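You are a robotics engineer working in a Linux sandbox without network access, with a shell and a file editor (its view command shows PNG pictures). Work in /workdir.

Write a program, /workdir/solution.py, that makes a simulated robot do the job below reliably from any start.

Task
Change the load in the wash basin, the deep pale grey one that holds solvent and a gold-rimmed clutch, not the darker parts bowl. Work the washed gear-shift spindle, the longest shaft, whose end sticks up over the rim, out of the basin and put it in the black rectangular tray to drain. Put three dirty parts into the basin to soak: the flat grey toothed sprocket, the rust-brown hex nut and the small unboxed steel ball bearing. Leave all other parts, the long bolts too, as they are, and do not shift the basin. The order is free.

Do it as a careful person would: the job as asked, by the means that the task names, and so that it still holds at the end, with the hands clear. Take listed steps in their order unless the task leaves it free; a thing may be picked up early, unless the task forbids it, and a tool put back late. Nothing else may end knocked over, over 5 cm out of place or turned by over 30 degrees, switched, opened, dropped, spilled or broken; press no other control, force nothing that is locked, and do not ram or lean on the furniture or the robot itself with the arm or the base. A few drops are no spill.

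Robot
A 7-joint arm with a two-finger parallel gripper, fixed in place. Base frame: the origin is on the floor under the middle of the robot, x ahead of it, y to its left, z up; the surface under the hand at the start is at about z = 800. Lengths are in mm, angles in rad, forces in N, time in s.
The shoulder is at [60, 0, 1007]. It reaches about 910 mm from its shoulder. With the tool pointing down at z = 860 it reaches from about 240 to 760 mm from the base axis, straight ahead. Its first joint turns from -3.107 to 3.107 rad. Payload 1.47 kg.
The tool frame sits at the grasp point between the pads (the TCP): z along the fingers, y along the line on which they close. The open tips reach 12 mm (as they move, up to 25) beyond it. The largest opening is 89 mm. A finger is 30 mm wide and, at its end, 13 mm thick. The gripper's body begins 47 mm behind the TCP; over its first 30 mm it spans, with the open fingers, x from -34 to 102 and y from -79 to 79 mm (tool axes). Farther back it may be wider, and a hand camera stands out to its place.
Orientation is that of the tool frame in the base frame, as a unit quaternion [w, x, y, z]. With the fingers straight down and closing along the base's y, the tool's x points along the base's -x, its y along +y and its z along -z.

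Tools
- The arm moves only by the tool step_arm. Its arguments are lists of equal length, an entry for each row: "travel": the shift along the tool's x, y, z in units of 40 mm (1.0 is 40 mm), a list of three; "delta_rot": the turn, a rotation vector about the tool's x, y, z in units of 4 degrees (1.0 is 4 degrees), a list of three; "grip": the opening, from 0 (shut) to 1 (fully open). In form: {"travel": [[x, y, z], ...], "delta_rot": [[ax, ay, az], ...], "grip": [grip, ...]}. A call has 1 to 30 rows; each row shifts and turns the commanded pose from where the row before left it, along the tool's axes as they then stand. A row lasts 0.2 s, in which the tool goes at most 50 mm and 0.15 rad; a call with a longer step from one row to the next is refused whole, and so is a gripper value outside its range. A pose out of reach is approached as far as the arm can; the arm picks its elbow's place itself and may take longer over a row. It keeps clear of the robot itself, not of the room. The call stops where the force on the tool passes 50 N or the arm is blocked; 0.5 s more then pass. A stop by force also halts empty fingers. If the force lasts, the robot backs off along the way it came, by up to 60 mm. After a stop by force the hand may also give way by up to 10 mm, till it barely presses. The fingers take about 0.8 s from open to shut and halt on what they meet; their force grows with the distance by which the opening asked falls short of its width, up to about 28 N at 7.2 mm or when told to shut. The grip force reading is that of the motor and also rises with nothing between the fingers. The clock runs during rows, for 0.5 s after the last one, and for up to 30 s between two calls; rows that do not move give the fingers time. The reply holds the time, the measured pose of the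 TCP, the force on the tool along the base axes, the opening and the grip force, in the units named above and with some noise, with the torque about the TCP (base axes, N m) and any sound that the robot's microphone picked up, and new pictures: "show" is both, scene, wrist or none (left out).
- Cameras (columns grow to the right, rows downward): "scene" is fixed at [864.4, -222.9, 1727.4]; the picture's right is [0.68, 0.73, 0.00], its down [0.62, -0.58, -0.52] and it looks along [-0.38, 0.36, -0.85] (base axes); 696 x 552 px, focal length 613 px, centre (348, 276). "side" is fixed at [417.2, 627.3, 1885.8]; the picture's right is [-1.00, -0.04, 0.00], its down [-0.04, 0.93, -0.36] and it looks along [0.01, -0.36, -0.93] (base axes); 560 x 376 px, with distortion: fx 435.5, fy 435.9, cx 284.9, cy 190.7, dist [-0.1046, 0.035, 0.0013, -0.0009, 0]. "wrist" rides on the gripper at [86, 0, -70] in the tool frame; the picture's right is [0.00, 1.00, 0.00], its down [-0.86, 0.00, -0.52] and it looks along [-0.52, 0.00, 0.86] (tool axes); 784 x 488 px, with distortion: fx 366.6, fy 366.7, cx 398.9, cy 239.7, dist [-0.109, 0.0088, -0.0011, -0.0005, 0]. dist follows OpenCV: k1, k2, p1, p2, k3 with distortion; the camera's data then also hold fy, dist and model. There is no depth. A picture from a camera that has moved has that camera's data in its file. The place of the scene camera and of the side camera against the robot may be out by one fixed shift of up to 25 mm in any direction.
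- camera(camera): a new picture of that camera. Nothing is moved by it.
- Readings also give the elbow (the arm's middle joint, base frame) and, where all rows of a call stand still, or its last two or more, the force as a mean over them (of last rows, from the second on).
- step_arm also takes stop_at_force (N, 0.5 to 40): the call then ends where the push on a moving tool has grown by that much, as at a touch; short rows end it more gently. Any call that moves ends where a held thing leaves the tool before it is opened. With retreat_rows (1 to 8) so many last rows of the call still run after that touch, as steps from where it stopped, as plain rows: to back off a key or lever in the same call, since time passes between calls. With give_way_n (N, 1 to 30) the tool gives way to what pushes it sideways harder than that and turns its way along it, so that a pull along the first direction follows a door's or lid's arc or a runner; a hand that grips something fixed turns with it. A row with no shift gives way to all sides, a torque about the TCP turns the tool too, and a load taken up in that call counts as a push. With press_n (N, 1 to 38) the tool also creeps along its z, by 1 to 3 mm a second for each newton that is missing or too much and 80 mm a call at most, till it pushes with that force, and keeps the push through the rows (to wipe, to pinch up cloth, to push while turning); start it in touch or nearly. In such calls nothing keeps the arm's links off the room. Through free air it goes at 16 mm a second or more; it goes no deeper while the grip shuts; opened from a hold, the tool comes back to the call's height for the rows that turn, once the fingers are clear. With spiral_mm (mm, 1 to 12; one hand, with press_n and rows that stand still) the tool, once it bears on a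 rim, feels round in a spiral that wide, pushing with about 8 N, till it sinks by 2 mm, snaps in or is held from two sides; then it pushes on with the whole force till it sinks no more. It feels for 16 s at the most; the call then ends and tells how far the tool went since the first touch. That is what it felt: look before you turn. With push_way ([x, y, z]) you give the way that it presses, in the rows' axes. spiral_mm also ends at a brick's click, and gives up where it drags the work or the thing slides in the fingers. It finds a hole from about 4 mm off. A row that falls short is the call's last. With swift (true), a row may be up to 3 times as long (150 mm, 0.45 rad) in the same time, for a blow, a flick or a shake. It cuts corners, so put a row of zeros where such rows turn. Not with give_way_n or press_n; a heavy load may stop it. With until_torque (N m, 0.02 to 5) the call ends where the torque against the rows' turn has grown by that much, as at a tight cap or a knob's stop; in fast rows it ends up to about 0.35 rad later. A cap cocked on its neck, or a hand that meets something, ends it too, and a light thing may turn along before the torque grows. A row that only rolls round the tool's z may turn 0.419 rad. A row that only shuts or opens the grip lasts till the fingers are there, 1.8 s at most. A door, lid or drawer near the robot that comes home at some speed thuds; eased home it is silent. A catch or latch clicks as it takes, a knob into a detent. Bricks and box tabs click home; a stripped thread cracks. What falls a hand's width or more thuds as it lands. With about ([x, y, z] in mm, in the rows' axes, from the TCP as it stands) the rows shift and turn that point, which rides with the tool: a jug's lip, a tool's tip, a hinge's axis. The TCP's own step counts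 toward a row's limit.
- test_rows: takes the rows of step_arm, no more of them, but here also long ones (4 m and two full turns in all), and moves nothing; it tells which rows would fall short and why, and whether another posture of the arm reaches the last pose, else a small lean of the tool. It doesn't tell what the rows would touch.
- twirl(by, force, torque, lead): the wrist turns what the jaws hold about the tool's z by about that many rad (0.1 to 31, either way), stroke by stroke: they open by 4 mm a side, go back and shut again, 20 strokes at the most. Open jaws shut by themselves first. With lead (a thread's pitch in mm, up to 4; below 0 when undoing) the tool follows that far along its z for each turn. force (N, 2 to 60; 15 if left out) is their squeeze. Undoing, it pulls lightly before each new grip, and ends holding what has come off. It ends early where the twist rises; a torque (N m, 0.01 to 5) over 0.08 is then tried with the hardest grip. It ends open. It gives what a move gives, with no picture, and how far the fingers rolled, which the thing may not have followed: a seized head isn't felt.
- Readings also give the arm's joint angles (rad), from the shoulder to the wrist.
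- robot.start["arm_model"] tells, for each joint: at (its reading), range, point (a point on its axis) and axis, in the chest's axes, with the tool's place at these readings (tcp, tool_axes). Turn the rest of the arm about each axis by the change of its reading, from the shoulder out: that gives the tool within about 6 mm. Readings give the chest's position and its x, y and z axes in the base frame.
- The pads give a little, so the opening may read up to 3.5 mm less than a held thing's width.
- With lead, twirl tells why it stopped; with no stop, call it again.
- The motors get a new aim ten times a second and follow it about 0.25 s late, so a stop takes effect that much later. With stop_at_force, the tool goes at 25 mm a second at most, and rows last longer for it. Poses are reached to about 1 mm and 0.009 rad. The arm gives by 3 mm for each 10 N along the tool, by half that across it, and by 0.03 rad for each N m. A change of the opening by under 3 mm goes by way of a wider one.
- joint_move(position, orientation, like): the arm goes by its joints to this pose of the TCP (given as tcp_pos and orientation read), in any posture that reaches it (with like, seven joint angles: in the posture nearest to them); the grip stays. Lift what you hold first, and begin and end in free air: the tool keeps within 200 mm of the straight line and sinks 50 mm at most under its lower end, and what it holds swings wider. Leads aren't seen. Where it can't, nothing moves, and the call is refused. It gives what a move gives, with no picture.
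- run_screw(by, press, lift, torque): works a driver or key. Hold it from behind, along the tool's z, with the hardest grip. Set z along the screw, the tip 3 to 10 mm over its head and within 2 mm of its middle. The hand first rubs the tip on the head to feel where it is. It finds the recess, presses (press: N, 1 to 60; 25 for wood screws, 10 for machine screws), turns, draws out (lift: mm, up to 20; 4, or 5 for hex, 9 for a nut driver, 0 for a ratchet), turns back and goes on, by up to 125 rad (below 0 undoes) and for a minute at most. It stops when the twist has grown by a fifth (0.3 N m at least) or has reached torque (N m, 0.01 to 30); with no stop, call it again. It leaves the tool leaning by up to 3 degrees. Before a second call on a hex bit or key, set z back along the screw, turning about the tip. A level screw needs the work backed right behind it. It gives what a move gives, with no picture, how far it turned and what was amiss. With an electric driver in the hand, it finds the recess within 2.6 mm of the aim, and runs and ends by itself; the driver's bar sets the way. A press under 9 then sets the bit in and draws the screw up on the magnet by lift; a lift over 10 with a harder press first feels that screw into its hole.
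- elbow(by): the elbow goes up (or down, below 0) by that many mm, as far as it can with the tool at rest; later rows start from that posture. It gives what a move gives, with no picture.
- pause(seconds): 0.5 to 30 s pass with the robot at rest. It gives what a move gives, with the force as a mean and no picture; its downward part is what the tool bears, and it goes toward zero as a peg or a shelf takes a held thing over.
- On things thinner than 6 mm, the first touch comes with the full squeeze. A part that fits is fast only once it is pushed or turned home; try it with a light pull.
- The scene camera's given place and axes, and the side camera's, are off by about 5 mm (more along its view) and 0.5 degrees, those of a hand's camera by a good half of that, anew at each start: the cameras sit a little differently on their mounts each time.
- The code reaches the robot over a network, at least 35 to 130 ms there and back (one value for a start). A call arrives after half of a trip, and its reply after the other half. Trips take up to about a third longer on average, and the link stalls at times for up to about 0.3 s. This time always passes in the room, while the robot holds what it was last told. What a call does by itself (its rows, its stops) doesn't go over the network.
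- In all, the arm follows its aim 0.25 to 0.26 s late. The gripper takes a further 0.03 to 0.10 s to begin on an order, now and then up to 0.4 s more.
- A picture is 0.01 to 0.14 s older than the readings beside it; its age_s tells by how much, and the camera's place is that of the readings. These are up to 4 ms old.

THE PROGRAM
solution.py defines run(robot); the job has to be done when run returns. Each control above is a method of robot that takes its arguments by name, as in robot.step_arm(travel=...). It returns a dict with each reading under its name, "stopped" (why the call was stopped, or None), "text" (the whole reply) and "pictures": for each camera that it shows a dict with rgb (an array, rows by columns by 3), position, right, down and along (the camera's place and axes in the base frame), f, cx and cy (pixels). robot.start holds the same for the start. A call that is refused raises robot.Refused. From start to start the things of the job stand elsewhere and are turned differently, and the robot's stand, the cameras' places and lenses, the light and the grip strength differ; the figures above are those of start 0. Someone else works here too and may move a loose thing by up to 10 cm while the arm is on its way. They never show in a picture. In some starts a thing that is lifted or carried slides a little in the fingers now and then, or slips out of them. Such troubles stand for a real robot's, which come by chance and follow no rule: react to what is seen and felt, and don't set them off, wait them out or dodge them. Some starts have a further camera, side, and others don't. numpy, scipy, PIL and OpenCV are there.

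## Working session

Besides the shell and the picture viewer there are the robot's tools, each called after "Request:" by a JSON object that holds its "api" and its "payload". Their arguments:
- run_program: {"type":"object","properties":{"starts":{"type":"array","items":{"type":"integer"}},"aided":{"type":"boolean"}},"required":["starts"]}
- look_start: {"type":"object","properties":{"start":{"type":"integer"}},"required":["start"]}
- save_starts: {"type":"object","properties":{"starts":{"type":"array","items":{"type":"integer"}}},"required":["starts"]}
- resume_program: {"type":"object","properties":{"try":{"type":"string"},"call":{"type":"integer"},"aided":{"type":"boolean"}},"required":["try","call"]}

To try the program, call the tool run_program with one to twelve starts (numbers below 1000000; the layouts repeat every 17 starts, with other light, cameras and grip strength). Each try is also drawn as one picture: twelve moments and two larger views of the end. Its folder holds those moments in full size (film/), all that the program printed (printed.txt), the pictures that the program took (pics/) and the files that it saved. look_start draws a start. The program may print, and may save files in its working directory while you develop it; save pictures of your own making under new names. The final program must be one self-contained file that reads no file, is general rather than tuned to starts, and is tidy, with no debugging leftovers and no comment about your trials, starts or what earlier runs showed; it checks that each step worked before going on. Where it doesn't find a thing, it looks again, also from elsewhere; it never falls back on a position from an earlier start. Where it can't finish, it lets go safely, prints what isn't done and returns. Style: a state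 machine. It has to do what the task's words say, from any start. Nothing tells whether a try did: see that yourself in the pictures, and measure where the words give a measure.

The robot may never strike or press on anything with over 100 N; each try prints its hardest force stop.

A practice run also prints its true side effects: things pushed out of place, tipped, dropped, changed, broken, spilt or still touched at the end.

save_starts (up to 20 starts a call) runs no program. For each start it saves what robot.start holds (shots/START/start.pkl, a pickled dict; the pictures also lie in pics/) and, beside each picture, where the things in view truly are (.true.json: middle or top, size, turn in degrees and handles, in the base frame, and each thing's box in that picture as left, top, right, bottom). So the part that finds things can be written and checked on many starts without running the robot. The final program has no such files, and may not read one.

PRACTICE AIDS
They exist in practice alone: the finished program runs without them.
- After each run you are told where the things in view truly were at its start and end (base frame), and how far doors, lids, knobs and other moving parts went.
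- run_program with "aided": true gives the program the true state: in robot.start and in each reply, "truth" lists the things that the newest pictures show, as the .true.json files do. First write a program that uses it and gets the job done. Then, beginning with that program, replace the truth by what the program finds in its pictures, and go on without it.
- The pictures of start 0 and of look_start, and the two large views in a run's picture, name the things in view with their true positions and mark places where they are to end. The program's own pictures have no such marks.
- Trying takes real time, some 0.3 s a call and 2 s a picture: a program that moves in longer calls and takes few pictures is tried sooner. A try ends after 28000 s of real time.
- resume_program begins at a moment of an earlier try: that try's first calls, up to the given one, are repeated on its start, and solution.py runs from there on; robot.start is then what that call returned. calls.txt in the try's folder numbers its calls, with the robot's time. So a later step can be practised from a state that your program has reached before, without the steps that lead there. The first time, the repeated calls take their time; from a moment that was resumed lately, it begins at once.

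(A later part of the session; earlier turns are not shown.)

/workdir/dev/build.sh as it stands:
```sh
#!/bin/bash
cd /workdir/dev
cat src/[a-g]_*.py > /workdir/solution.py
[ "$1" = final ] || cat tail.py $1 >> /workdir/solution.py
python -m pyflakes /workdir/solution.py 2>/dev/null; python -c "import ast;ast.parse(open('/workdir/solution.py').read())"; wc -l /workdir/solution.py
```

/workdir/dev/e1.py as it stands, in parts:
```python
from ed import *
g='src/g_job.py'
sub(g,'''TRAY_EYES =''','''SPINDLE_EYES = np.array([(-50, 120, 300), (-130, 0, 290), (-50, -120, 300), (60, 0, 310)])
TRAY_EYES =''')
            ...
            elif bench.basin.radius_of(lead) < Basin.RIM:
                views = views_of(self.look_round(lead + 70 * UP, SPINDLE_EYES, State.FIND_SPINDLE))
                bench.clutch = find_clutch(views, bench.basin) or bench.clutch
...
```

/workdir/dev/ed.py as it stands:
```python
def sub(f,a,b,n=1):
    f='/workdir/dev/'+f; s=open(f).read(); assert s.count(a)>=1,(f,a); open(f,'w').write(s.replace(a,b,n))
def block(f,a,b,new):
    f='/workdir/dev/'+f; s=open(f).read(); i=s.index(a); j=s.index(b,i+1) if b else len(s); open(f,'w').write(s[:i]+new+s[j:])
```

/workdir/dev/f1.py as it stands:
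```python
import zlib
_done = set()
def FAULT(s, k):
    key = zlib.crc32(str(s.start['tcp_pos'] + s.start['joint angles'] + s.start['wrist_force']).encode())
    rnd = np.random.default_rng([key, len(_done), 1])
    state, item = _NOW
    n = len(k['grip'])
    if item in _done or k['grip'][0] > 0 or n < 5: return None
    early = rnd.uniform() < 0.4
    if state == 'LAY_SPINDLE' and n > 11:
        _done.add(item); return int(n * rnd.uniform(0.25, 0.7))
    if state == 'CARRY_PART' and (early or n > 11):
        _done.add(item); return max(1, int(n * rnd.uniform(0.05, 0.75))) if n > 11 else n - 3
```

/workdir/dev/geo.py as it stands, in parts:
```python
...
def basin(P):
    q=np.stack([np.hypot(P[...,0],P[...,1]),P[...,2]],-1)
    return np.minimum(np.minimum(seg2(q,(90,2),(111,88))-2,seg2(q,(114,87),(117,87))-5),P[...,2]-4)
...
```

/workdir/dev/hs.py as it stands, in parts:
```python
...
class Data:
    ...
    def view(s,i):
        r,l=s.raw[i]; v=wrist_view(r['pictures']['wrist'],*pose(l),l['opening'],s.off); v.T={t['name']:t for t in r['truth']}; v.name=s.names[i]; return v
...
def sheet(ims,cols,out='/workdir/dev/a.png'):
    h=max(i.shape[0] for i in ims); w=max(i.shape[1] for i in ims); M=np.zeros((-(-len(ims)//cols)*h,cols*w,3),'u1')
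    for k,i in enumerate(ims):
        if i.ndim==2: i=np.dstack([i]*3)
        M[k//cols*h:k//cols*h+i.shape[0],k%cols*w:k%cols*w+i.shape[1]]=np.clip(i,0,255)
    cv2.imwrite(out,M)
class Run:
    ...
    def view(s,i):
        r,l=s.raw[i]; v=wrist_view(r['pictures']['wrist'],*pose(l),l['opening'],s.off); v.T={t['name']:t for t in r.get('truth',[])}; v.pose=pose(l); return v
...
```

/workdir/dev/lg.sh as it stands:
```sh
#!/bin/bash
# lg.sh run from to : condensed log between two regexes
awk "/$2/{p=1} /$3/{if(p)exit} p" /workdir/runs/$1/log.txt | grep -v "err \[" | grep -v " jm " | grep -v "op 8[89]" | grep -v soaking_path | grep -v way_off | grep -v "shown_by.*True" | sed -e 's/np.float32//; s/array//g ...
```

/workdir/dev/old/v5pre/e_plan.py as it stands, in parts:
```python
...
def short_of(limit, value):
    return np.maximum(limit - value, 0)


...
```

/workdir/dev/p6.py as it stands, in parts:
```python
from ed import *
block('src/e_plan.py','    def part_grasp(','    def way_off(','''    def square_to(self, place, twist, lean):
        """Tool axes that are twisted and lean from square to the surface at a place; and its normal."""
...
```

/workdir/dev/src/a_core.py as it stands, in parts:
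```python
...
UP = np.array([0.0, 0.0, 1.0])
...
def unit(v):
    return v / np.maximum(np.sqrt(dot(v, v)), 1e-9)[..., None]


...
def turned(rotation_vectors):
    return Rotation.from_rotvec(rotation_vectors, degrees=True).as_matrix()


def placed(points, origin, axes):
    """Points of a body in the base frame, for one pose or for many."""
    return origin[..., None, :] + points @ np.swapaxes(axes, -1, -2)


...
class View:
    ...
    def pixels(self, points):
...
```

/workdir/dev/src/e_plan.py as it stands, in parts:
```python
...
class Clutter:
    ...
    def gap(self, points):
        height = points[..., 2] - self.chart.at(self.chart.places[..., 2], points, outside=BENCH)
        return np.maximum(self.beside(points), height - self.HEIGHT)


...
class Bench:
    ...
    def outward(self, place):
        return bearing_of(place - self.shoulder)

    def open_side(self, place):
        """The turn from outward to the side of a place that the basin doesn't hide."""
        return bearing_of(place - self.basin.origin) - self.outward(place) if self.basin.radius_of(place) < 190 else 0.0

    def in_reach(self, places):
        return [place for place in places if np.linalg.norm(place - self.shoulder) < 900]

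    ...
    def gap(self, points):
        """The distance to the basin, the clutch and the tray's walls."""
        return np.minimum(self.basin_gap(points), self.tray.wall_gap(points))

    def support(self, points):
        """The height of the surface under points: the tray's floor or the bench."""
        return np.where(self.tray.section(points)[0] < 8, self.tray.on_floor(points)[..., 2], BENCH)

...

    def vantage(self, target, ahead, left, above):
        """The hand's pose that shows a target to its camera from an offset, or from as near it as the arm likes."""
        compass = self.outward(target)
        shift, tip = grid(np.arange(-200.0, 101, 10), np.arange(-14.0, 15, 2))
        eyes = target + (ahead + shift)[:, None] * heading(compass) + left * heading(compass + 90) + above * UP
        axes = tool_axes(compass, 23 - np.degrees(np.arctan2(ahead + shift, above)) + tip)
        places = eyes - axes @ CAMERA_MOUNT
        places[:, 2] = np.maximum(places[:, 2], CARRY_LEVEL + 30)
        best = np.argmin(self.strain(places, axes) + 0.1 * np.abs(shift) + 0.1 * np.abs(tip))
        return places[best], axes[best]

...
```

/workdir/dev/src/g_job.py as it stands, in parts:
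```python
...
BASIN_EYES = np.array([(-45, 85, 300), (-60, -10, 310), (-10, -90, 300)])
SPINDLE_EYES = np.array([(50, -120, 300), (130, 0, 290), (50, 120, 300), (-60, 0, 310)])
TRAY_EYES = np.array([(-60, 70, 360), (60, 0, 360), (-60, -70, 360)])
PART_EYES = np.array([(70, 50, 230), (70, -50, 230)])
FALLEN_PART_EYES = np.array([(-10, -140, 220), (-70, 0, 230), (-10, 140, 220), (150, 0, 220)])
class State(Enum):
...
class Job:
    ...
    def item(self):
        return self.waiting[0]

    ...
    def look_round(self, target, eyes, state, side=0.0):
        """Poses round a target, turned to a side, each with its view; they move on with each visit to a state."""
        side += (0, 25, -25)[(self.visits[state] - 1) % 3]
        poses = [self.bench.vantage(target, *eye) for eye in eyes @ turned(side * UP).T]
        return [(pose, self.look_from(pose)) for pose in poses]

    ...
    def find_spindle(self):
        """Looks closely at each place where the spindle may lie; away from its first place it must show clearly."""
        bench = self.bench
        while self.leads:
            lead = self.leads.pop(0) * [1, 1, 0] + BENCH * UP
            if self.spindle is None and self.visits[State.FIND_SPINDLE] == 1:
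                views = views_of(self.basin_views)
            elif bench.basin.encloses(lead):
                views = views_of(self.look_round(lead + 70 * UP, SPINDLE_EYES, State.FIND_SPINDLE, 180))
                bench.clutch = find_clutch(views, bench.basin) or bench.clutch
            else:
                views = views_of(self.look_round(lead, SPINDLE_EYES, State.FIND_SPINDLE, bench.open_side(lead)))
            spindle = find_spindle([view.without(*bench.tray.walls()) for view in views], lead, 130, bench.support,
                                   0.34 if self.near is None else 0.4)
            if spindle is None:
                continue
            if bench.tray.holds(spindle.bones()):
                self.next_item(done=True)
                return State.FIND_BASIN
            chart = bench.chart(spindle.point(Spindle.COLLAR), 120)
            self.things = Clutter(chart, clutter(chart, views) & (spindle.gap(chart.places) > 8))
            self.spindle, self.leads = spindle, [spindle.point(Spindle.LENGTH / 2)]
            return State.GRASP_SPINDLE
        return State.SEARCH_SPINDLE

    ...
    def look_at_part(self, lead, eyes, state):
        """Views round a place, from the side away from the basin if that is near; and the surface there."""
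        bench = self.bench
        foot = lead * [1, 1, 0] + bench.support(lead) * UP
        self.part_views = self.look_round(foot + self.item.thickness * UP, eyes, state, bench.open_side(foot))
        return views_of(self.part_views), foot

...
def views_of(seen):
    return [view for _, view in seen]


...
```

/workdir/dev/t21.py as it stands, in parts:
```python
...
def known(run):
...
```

View /workdir/dev/a.png

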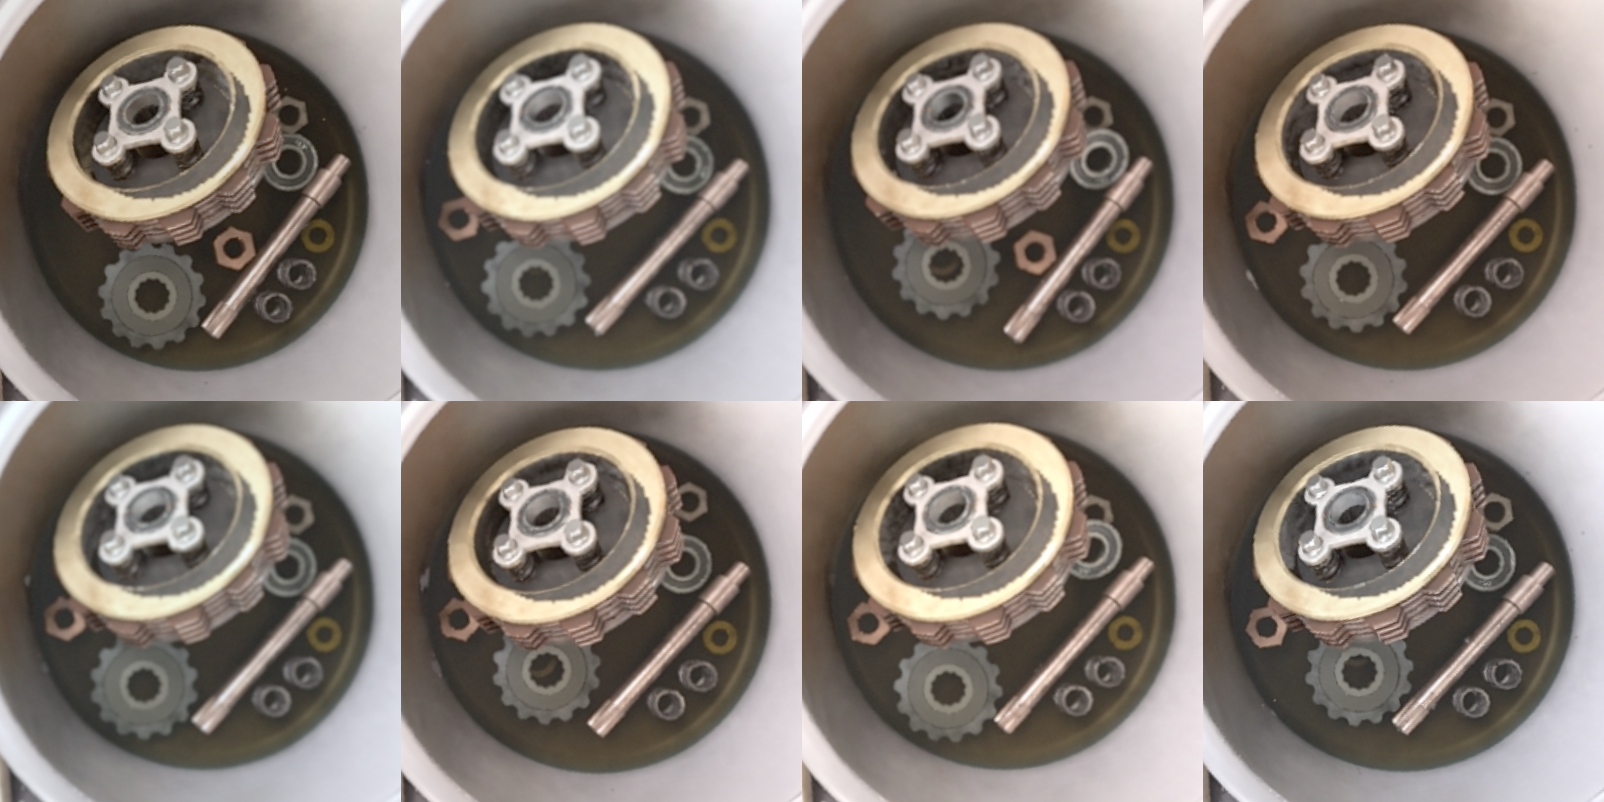

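```bash
cd /workdir/dev; python sumy.py 022 | grep 109; ./lg.sh 022_start109 "GRASP_PART.*hex" "ZZZ" 220 | grep -v " step" | head -50; cat hs.py t57.py
```

```text
022_start109 SURVEY G:spin touch@LIFT_SP SLIP@LIFT_[860.3,241.7,930.9] G:spin SLIP@LAY_S[748.6,282.3,1053.1] SEARCH_SPINDLE G:spin f G:spr h59 SLIP@CARRY[445.1,304.6,933.6] f G:spr h60 SLIP@CARRY[609.8,252.9,943.1] f G:spr h53 f G:spr h76 f G:spr h53 f G:bal h69 SLIP@CARRY[340.7,134.7,935.0] f G:bal h38 f G:hex h64 SLIP@CARRY[710.5,193.3,953.0] f G:hex h35 f G:hex h71 SLIP@CARRY[626.9,235.3,944.3] f SEARCH_PART f SEARCH_PART f SEARCH_PART SURVEY f SEARCH_PART f SEARCH_PART f SEARCH_PART SURVEY GIVE_UP
GRASP_PART 735.7 hex nut
 rim_grasp [0.6] 34.0 [446.72 229.56 835.85] [ 0.04 -0.03 -1. ] [ 0.98 -0.18 0.05] 14.8 10.6
CARRY_PART 760.5 hex nut
 . 348 fault 766.8 [710.5, 193.3, 953.0] F [-1.4, 0.4, 0.2] op 0.2  INJECTED the held thing left the tool 
CHECK_PART 766.8 hex nut
 pic 89 TRUE rusty nut [693.0, 223.0, 806.0] 139.0 0
 pic 90 pic 91 newcomer [2.7] (([753.54, 242.46, 812. ]), (0.035866674)) 
FIND_PART 776.2 hex nut
 pic 92 pic 93 locate_part [7.7] ((1.0353491), ([693.5 , 223.43, 812. ])) 
GRASP_PART 785.5 hex nut
 rim_grasp [4.9] 34.0 [674.9 225.25 828.07] [ 0.34 -0.03 -0.94] [-0.1 -1. 0. ] 6.8 9.0
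 pic 94FIND_PART 812.8 hex nut
 pic 95 pic 96 locate_part [8.2] ((1.027806), ([694.2 , 222.91, 810.5 ])) 
GRASP_PART 819.7 hex nut
 rim_grasp [4.2] 34.0 [680.5 225.48 828.47] [ 0.42 -0.08 -0.91] [-0.18 -0.98 -0. ] 5.7 7.5
CARRY_PART 854.2 hex nut
CHECK_PART 856.5 hex nut
 pic 98 TRUE rusty nut [635.0, 264.0, 811.0] 34.0 90
 pic 99 pic 100 newcomer [2.6] (([769.54, 239.46, 828. ]), (0.031893145)) 
FIND_PART 865.3 hex nut
 pic 101 pic 102 locate_part [7.7] ((0.37097174), ([640. , 265.59, 814.5 ])) 
SEARCH_PART 874.8 hex nut
 pic 103 pic 104 pic 105 pic 106 pic 107 part_leads [4.5] [([637.74, 264.34, 813. ])] 
 changed_spots [0.2] [([636.9, 265.3, 815. ]), ([448.9, 217.3, 815. ]), ([692.9, 225.3, 815. ])] 
FIND_PART 898.9 hex nut
 pic 108 pic 109 locate_part [7.2] ((0.16946505), ([655.33, 153. , 817. ])) 
SEARCH_PART 911.2 hex nut
 pic 110 pic 111 pic 112 pic 113 pic 114 part_leads [4.7] [([639.49, 265.24, 813. ])] 
 changed_spots [0.2] [([570.9, 259.3, 815. ]), ([480.9, 383.3, 815. ]), ([908.9, 265.3, 815. ]), ([574.9, 533.3, 815. ])] 
FIND_PART 941.6 hex nut
 pic 115 pic 116 locate_part [7.4] ((0.38314655), ([638.77, 265.05, 815.5 ])) 
SEARCH_PART 957.0 hex nut
SURVEY 957.0 hex nut
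 pic 117 pic 118 pic 119 pic 120 pic 121 pic 122 camera_offset [0.2] [-0.39 2.08 -4.63] 
FIND_TRAY 991.6 hex nut
 pic 123 pic 124 pic 125 refit [1.7] [499. 351. 805.] [495.67 350.59 809.57] [-0.04 0.03 1. ] 0.68
FIND_BASIN 1008.4 hex nut
 pic 126 pic 127 pic 128 refit [0.9] [805. 202.5 800. ] [805.55 205.62 800. ] 0.6
 find_clutch [0.6] Clutch(centre=([773.17, 240.43, 859.51]), axis=([-0.42, 0.38, 0.82])) 
CHOOSE 1019.4 hex nut
 part_leads [7.8] [([633.41, 262.08, 813. ]), ([ 273.92, -551.03, 813. ]), ([ 896.22, -471.12, 813. ]), ([838.72, 616.23, 813. ])] 
FIND_PART 1019.4 hex nut
 pic 129 pic 130 locate_part [7.1] ((0.19257557), ([654.5 , 151.41, 808.5 ])) 
 pic 131 pic 132 locate_part [7.0] ((0.45829326), ([ 333.78, -613.21, 809.5 ])) 
 pic 133 pic 134 locate_part [6.7] ((0.31724837), ([ 829.04, -464.48, 808. ])) 
 pic 135 pic 136 locate_part [7.4] ((0.29984793), ([804.3 , 599.62, 863. ])) 
SEARCH_PART 1090.7 hex nut
 pic 137 pic 138 pic 139 pic 140 pic 141 part_leads [4.5] [([637.85, 264.72, 813. ])] 
 changed_spots [0.2] [([636.9, 263.3, 815. ]), ([448.9, 217.3, 815. ]), ([692.9, 225.3, 815. ]), ([886.9, 633.3, 815. ])] 
FIND_PART 1116.7 hex nut
import sys,glob,pickle,time,os
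log=print
for f in sorted(glob.glob('/workdir/dev/src/[a-g]_*.py')): exec(compile(open(f).read(),f,'exec'))
from an1 import pose,spose
np.set_printoptions(precision=2,suppress=True,linewidth=200)
RUNS=[f'005_start{s}' for s in (1,3,4,9,11,12,13,15)]
class Data:
    def __init__(s,run):
        s.run=run; s.F=sorted(glob.glob(f'/workdir/runs/{run}/*wrist.pkl')); s.raw=[pickle.load(open(f,'rb')) for f in s.F]
        s.names=[os.path.basename(f)[:-10] for f in s.F]
        s.off=camera_offset([(r['pictures']['wrist'],*pose(l)) for r,l in s.raw[:4]])
    def view(s,i):
        r,l=s.raw[i]; v=wrist_view(r['pictures']['wrist'],*pose(l),l['opening'],s.off); v.T={t['name']:t for t in r['truth']}; v.name=s.names[i]; return v
    def views(s,key): return [s.view(i) for i,n in enumerate(s.names) if key in n]
def draw(v,*sets,sc=1):
    im=cv2.resize(v.rgb[...,::-1].astype('u1'),None,fx=sc,fy=sc,interpolation=cv2.INTER_CUBIC)
    for P,col in zip(sets,((0,0,255),(0,255,0),(255,255,0),(255,0,255),(0,255,255))):
        for u in v.pixels(np.reshape(P,(-1,3))): cv2.circle(im,(int((u[0]+.5)*sc),int((u[1]+.5)*sc)),1,col,-1)
    return im
def sheet(ims,cols,out='/workdir/dev/a.png'):
    h=max(i.shape[0] for i in ims); w=max(i.shape[1] for i in ims); M=np.zeros((-(-len(ims)//cols)*h,cols*w,3),'u1')
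    for k,i in enumerate(ims):
        if i.ndim==2: i=np.dstack([i]*3)
        M[k//cols*h:k//cols*h+i.shape[0],k%cols*w:k%cols*w+i.shape[1]]=np.clip(i,0,255)
    cv2.imwrite(out,M)
class Run:
    def __init__(s,run):
        s.run=run; s.F=sorted(glob.glob(f'/workdir/runs/{run}/[0-9][0-9][0-9]_wrist.pkl')); s.raw=[pickle.load(open(f,'rb')) for f in s.F]
        s.off=camera_offset([(r['pictures']['wrist'],*pose(l)) for r,l in s.raw[:6]])
    def view(s,i):
        r,l=s.raw[i]; v=wrist_view(r['pictures']['wrist'],*pose(l),l['opening'],s.off); v.T={t['name']:t for t in r.get('truth',[])}; v.pose=pose(l); return v
    def views(s,*I): return [s.view(i) for i in I]
from hs import *
import sys
ims=[]
for a in sys.argv[1:]:
    run,I=a.split(':'); R=Run(run)
    for i in map(int,I.split(',')):
        im=R.view(i).picture[...,::-1].copy(); cv2.putText(im,f'{run[-3:]} {i}',(10,30),0,1,(0,255,255),2); ims.append(im)
sheet(ims,2 if len(ims)<5 else 3)
```

```bash
cd /workdir/dev; cat > t65.py <<'EOF'
from hs import *
# t65.py run x,y,z half i j k ... : enlarged crops round a place
R=Run(sys.argv[1]); p=np.array(eval(sys.argv[2]),float); h=int(sys.argv[3]); ims=[]
for i in map(int,sys.argv[4:]):
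    v=R.view(i); u=v.pixels(p).astype(int); im=cv2.copyMakeBorder(v.picture[...,::-1],300,300,300,300,0)[u[1]+300-h:u[1]+300+h,u[0]+300-h:u[0]+300+h]
    im=cv2.resize(im,(320,320),interpolation=cv2.INTER_CUBIC); cv2.putText(im,str(i),(5,20),0,.7,(0,255,255),2); ims.append(im); print(i,v.eye-p)
sheet(ims,4)
EOF
python t65.py 022_start109 635,264,811 50 101 102 108 109 115 116 129 130
```

```text
101 [-46.9  -80.84 243.59]
102 [-33.04  18.66 238.55]
108 [-65.   -55.33 243.62]
109 [-74.18  44.3  240.65]
115 [-82.62  15.96 242.45]
116 [-10.11  87.21 234.53]
129 [-86.53 -28.29 243.79]
130 [-54.1   68.78 235.82]
```

View /workdir/dev/a.png

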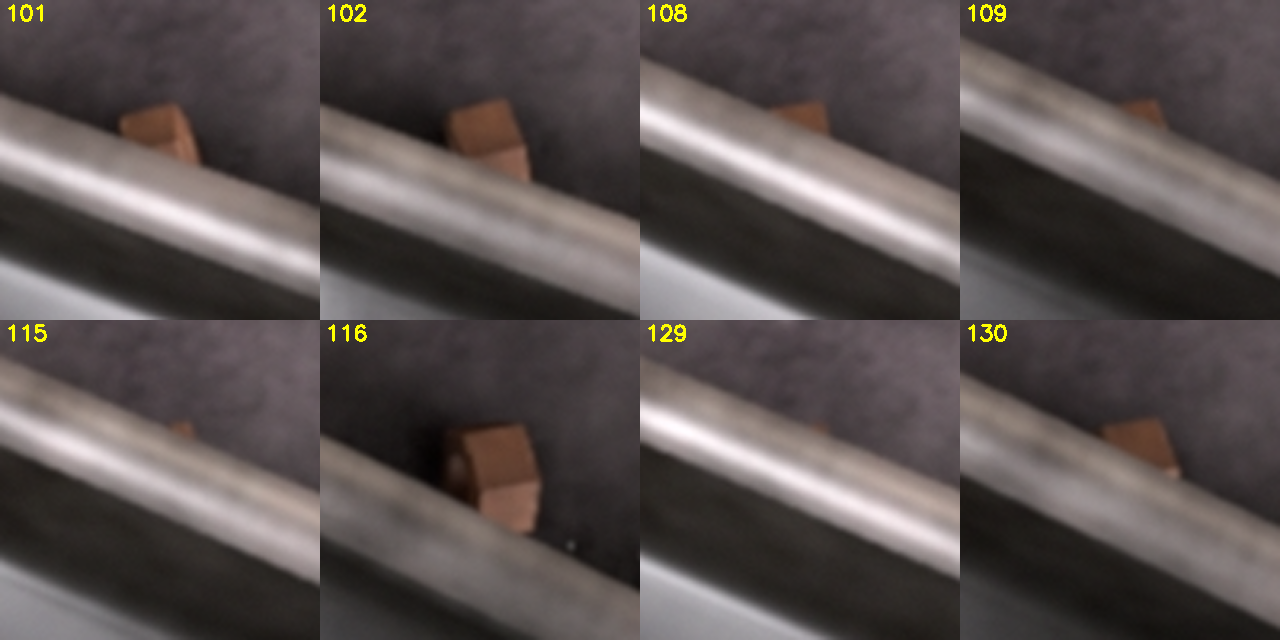

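```bash
cd /workdir/dev; python - <<'EOF'
from ed import *
g='src/g_job.py'; e='src/e_plan.py'
block(e,'    def open_side(self, place):','    def in_reach','')
sub(e,'''    def vantage(self, target''','''    def open_side(self, target, eyes):
        """The turn of some eyes round a target at which walls and rims hide it least."""
        sides = np.arange(-180, 180, 15)
        sights = placed(unit(eyes), np.zeros(3), turned((self.outward(target) + sides)[:, None] * UP))
        gaps = self.gap(target + sights[..., None, :] * np.arange(10, 150, 5)[:, None])
        return sides[np.argmin(short_of(20, gaps).max(2).mean(1) + 0.01 * np.abs(sides))]

    def vantage(self, target''')
sub(g,'[(50, -120, 300), (130, 0, 290), (50, 120, 300), (-60, 0, 310)]','[(-50, 120, 300), (-130, 0, 290), (-50, -120, 300), (60, 0, 310)]')
sub(g,'SPINDLE_EYES, State.FIND_SPINDLE, 180))','SPINDLE_EYES, State.FIND_SPINDLE))')
sub(g,'''                views = views_of(self.look_round(lead, SPINDLE_EYES, State.FIND_SPINDLE, bench.open_side(lead)))
''','''                side = bench.open_side(lead + 10 * UP, SPINDLE_EYES)
                views = views_of(self.look_round(lead, SPINDLE_EYES, State.FIND_SPINDLE, side))
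''')
sub(g,'''        """Views round a place, from the side away from the basin if that is near; and the surface there."""
''','''        """Views round a place, from its open side; and the surface there."""
''')
sub(g,'''        self.part_views = self.look_round(foot + self.item.thickness * UP, eyes, state, bench.open_side(foot))
''','''        top = foot + self.item.thickness * UP
        self.part_views = self.look_round(top, eyes, state, bench.open_side(top, eyes))
''')
EOF
cat t21.py | head -30; cat > t66.py <<'EOF'
from t21 import *
b=known('022_start109')
b=b if isinstance(b,Bench) else [x for x in b if isinstance(x,Bench)][0]
print(b.basin.origin,b.tray.origin)
for p in [(635,264),(693,223),(451,304),(444,220),(387,450),(600,300),(660,205),(750,330),(800,80),(360,300),(490,170),(240,90),(590,210)]:
    f=np.r_[p,0.]; f[2]=b.support(f)+10
    out=[]
    for E in (PART_EYES,FALLEN_PART_EYES,SPINDLE_EYES):
        s=b.open_side(f,E); out.append(s)
    print(p,out,round(b.outward(f)))
EOF
python t66.py; grep -h "left the tool" ../runs/0{0,1,2}*/log.txt | grep -v INJECTED | wc -l; for r in 007 008 009 010 011 012 013 014 015 016 017 018 019 023; do python sumy.py $r 2>/dev/null | grep SLIP | sed -e 's/ h[0-9]*//g; s/ f / /g' | cut -c1-230; done
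```

```text
from hs import *
import re
def known(run):
    L=open(f'/workdir/runs/{run}/log.txt').read().split('\n'); R=Run(run); b=Bench(np.array([60,0,1007.]))
    R.b=b; R.L=L
    def pics(state,k=0,item=None):
        out=[];on=False
        for l in L:
            if re.match('[A-Z_]+ ',l):
                on=l.split()[0]==state and (item is None or item in l)
                if on: out.append([])
            elif on and l.strip().startswith('pic'): out[-1].append(int(l.split()[1]))
        return out[k]
    R.pics=pics
    b.tray=tray_candidates(R.views(*range(6)))[0].refit(R.views(*pics('FIND_TRAY')),4)[0]
    V=R.views(*pics('FIND_BASIN')); b.basin=basin_candidates(R.views(*range(6)))[0].refit(V)[0]; b.clutch=find_clutch(V,b.basin)
    return R
if __name__=='__main__':
  ims=[]
  for run,item,p,k in (('008_start2','bearing',2,0),('008_start9','bearing',2,0),('008_start11','bearing',2,0),('008_start12','bearing',2,0)):
    R=known(run); b=R.b; V=R.views(*R.pics('FIND_PART',k,item)[-2:]); part=PARTS[p]
    c=np.array(V[0].T[['front sprocket','rusty nut','worn ball bearing'][p]]['centre']); _,top=locate_part(part,V,c+part.thickness/2*UP,35)
    chart=b.chart(top,120); m=clutter(chart,V)&(np.linalg.norm((chart.places-top)[...,:2],axis=-1)>part.width/2+4); th=Clutter(chart,m)
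    foot=top*[1,1,0]+b.support(top)*UP; t=time.time(); op,pl,ax=b.part_grasp(part,foot,th,[])
    print(run,item,top,op,pl,ax[:,2],'tw %.0f'%b.twist(pl,ax),'room %.1f'%b.gap(placed(hand_shape(op),pl,ax)).min(),b.way_off(part,pl+15*UP,ax,th.bulky()),round(time.time()-t,1))
    im=V[0].read(V[0].rgb,chart.places)[...,::-1].copy(); m=th.bulky().taken; im[m]=im[m]*.5+[0,0,127]
    H=placed(hand_shape(op),pl,ax); 
    for q in H[H[:,2]<foot[2]+15]: cv2.circle(im,tuple((q-chart.places[0,0])[:2].round().astype(int)),1,(0,255,0),-1)
    ims.append(cv2.resize(im[::-1],None,fx=1.4,fy=1.4))
  sheet(ims,4)
40
008_start2 SURVEY G:spin G:spr SLIP@CARRY[662.4,179.2,938.3] SEARCH_PART G:spr G:spr G:spr G:spr G:spr G:spr GIVE_UP G:hex G:bal G:bal
008_start9 SURVEY G:spin G:spr SLIP@CARRY[450.1,353.0,851.5] SEARCH_PART G:spr SLIP@CARRY[500.2,344.0,934.6] SEARCH_PART f G:spr G:hex G:bal REACH@CARRY_PART RECOVER G:bal REACH@CARRY_PART RECOVER G:bal REACH@CARRY_PART RECOVER G:
009_start5 SURVEY G:spin G:spr G:hex G:bal SLIP@CARRY[390.9,66.9,924.2] G:bal G:bal G:bal SLIP@CARRY[849.7,163.3,947.0]
009_start8 SURVEY G:spin touch@LIFT_SP G:spr G:hex G:bal thud@CARRY_P SLIP@CARRY[316.8,59.6,937.5] G:bal
009_start9 SURVEY G:spin G:spr G:hex f G:hex G:hex touch@RELEASE G:bal SLIP@CARRY[283.2,96.3,906.8] G:bal
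010_start7 SURVEY G:spin G:spr SLIP@CARRY[732.1,164.6,953.6] G:bal SEARCH_PART G:bal f G:bal G:hex
010_start14 SURVEY G:spin SLIP@LIFT_[855.8,199.0,947.0] SEARCH_SPINDLE G:spin G:spr G:bal G:hex
011_start4 SURVEY G:spin SLIP@LIFT_[841.6,289.1,987.4] SEARCH_SPINDLE G:spin SLIP@LAY_S[834.0,291.1,1013.4] SEARCH_SPINDLE G:spin SLIP@LAY_S[837.7,303.4,1004.6] SEARCH_SPINDLE G:spin G:spr SLIP@CARRY[685.7,255.8,950.5] SEARCH_PART
011_start12 SURVEY G:spin SLIP@LAY_S[806.4,285.9,1021.7] SEARCH_SPINDLE G:spin G:spr SLIP@CARRY[703.5,246.5,948.4] G:bal SLIP@CARRY[685.2,98.6,939.3] f G:bal F1.9 G:hex SLIP@CARRY[578.5,332.6,938.0] SEARCH_PART G:hex
011_start13 SURVEY G:spin SLIP@LIFT_[845.9,195.3,982.1] SEARCH_SPINDLE G:spin SLIP@LAY_S[770.7,248.3,1023.6] SEARCH_SPINDLE G:spin G:spr SLIP@CARRY[531.8,237.1,938.4] SEARCH_PART SEARCH_PART SEARCH_PART SURVEY SEARCH_PART SEARCH_P
011_start15 SURVEY G:spin touch@LIFT_SP SLIP@LAY_S[832.7,244.0,1020.4] SEARCH_SPINDLE G:spin G:spr SLIP@CARRY[608.1,255.6,943.5] SEARCH_PART SEARCH_PART SEARCH_PART SURVEY G:spr SEARCH_PART SEARCH_PART GIVE_UP G:bal SLIP@CARRY[629
012_start4 SURVEY G:spin SLIP@LAY_S[739.2,368.4,1021.7] SEARCH_SPINDLE G:spin G:spr SLIP@CARRY[553.2,353.7,938.5] G:spr thud@CARRY_P SLIP@CARRY[498.1,352.6,934.5] G:spr G:bal SLIP@CARRY[313.9,193.3,937.7] G:bal G:hex SLIP@CARRY[43
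012_start12 SURVEY G:spin G:spin SLIP@LAY_S[709.2,431.2,1009.3] SEARCH_SPINDLE G:spin G:spin G:spin G:spin G:spin GIVE_UP G:spr SLIP@CARRY[636.0,348.8,941.4] G:spr G:spr DRAG_PART G:spr SEARCH_PART SEARCH_PART SEARCH_PART SURVEY G
012_start13 SURVEY G:spin SLIP@LAY_S[666.5,317.6,1011.5] SEARCH_SPINDLE G:spin G:spin G:spin G:spin G:spin G:spin GIVE_UP G:spr f G:spr SLIP@CARRY[410.1,251.0,934.2] G:spr SEARCH_PART f G:spr GIVE_UP G:bal SLIP@CARRY[333.2,99.4,94
012_start15 SURVEY G:spin SLIP@LAY_S[725.1,329.7,1016.7] SEARCH_SPINDLE G:spin G:spr SLIP@CARRY[612.8,294.3,940.6] f G:spr G:spr SEARCH_PART G:spr REACH@CARRY_PART RECOVER G:spr GIVE_UP G:bal SLIP@CARRY[722.5,149.4,940.9] SEARCH_P
013_start22 SURVEY G:spin G:spr SLIP@CARRY[445.7,257.7,930.3] G:spr f G:spr G:bal F1.4 G:hex
014_start6 SURVEY G:spin SLIP@LAY_S[589.0,391.1,1002.6] G:spin G:spin touch@GRASP_S G:spin touch@GRASP_S G:spin touch@GRASP_S G:spin G:spin touch@GRASP_S GIVE_UP G:spr SLIP@CARRY[604.3,257.2,941.8] G:spr touch@RELEASE F1.8 G:bal S
014_start12 SURVEY G:spin SLIP@LAY_S[707.7,433.8,1012.8] SEARCH_SPINDLE G:spin G:spin G:spin G:spin G:spin GIVE_UP G:spr f G:spr SLIP@CARRY[681.7,277.8,934.5] SEARCH_PART SEARCH_PART SEARCH_PART SURVEY SEARCH_PART GIVE_UP G:bal SL
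014_start13 SURVEY G:spin SLIP@LIFT_[862.1,192.9,930.3] G:spin SLIP@LIFT_[863.9,193.0,933.9] G:spin SLIP@LIFT_[861.9,191.3,924.5] G:spin SLIP@LAY_S[657.6,305.7,998.7] G:spin G:spin G:spin GIVE_UP G:spr SLIP@CARRY[449.9,253.3,936.3
014_start15 SURVEY G:spin SLIP@LAY_S[725.4,329.5,1014.3] G:spin G:spr SLIP@CARRY[649.1,233.0,943.1] SEARCH_PART SEARCH_PART SEARCH_PART SURVEY SEARCH_PART SEARCH_PART SEARCH_PART SURVEY GIVE_UP G:bal SLIP@CARRY[719.0,147.6,944.2] 
017_start3 SURVEY SLIP@FIND_[448.3,304.1,850.4] thud@FIND_BA REACH@FIND_BASIN
017_start4 SURVEY SLIP@FIND_[449.2,353.8,845.8] SLIP@FIND_[318.8,192.9,913.6]
017_start5 SURVEY SLIP@FIND_[555.8,372.3,854.4] SLIP@FIND_[557.7,358.7,853.2]
017_start7 SURVEY SLIP@FIND_[241.6,121.8,915.3]
017_start9 SURVEY SLIP@FIND_[544.7,506.4,857.7] SLIP@FIND_[287.3,5.6,913.9]
019_start39 SURVEY G:spin G:spr SLIP@CARRY[614.5,198.6,941.9] SEARCH_PART FALLEN G:spr REACH@GRASP_PART FALLEN SEARCH_PART FALLEN SEARCH_PART SURVEY SEARCH_PART FALLEN SEARCH_PART SEARCH_PART SURVEY SEARCH_PART GIVE_UP G:bal G:hex
019_start45 SURVEY G:spin G:spr G:bal f G:bal G:hex SLIP@CARRY[493.6,230.0,938.2] G:hex
023_start47 SURVEY G:spin SLIP@LIFT_[854.3,196.4,959.4] G:spin G:spr G:bal f G:bal G:hex touch@RELEASETraceback (most recent call last):
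  File "/workdir/dev/t66.py", line 3, in <module>
    b=b if isinstance(b,Bench) else [x for x in b if isinstance(x,Bench)][0]
                                                ^
TypeError: 'Run' object is not iterable
```

```bash
cd /workdir/dev; sed -i "s/^b=known.*/b=known('022_start109').b/; /^b=b if/d" t66.py; python t66.py
```

```text
[805.24 205.36 800.  ] [495.81 350.45 809.56]
(635, 264) [np.int64(-15), np.int64(30), np.int64(150)] 25
(693, 223) [np.int64(150), np.int64(105), np.int64(15)] 19
(451, 304) [np.int64(0), np.int64(0), np.int64(0)] 38
(444, 220) [np.int64(0), np.int64(30), np.int64(0)] 30
(387, 450) [np.int64(-45), np.int64(-30), np.int64(105)] 54
(600, 300) [np.int64(135), np.int64(150), np.int64(0)] 29
(660, 205) [np.int64(105), np.int64(-15), np.int64(15)] 19
(750, 330) [np.int64(45), np.int64(-90), np.int64(-75)] 26
(800, 80) [np.int64(-75), np.int64(75), np.int64(75)] 6
(360, 300) [np.int64(135), np.int64(75), np.int64(-45)] 45
(490, 170) [np.int64(-105), np.int64(-60), np.int64(45)] 22
(240, 90) [np.int64(0), np.int64(0), np.int64(0)] 27
(590, 210) [np.int64(150), np.int64(60), np.int64(-45)] 22
```

```bash
cd /workdir/dev; pkill -f t59.py; cat /tmp/o0.txt /tmp/o1.txt | grep "{" ; ./build.sh f1.py
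```

```text
1992 /workdir/solution.py
```

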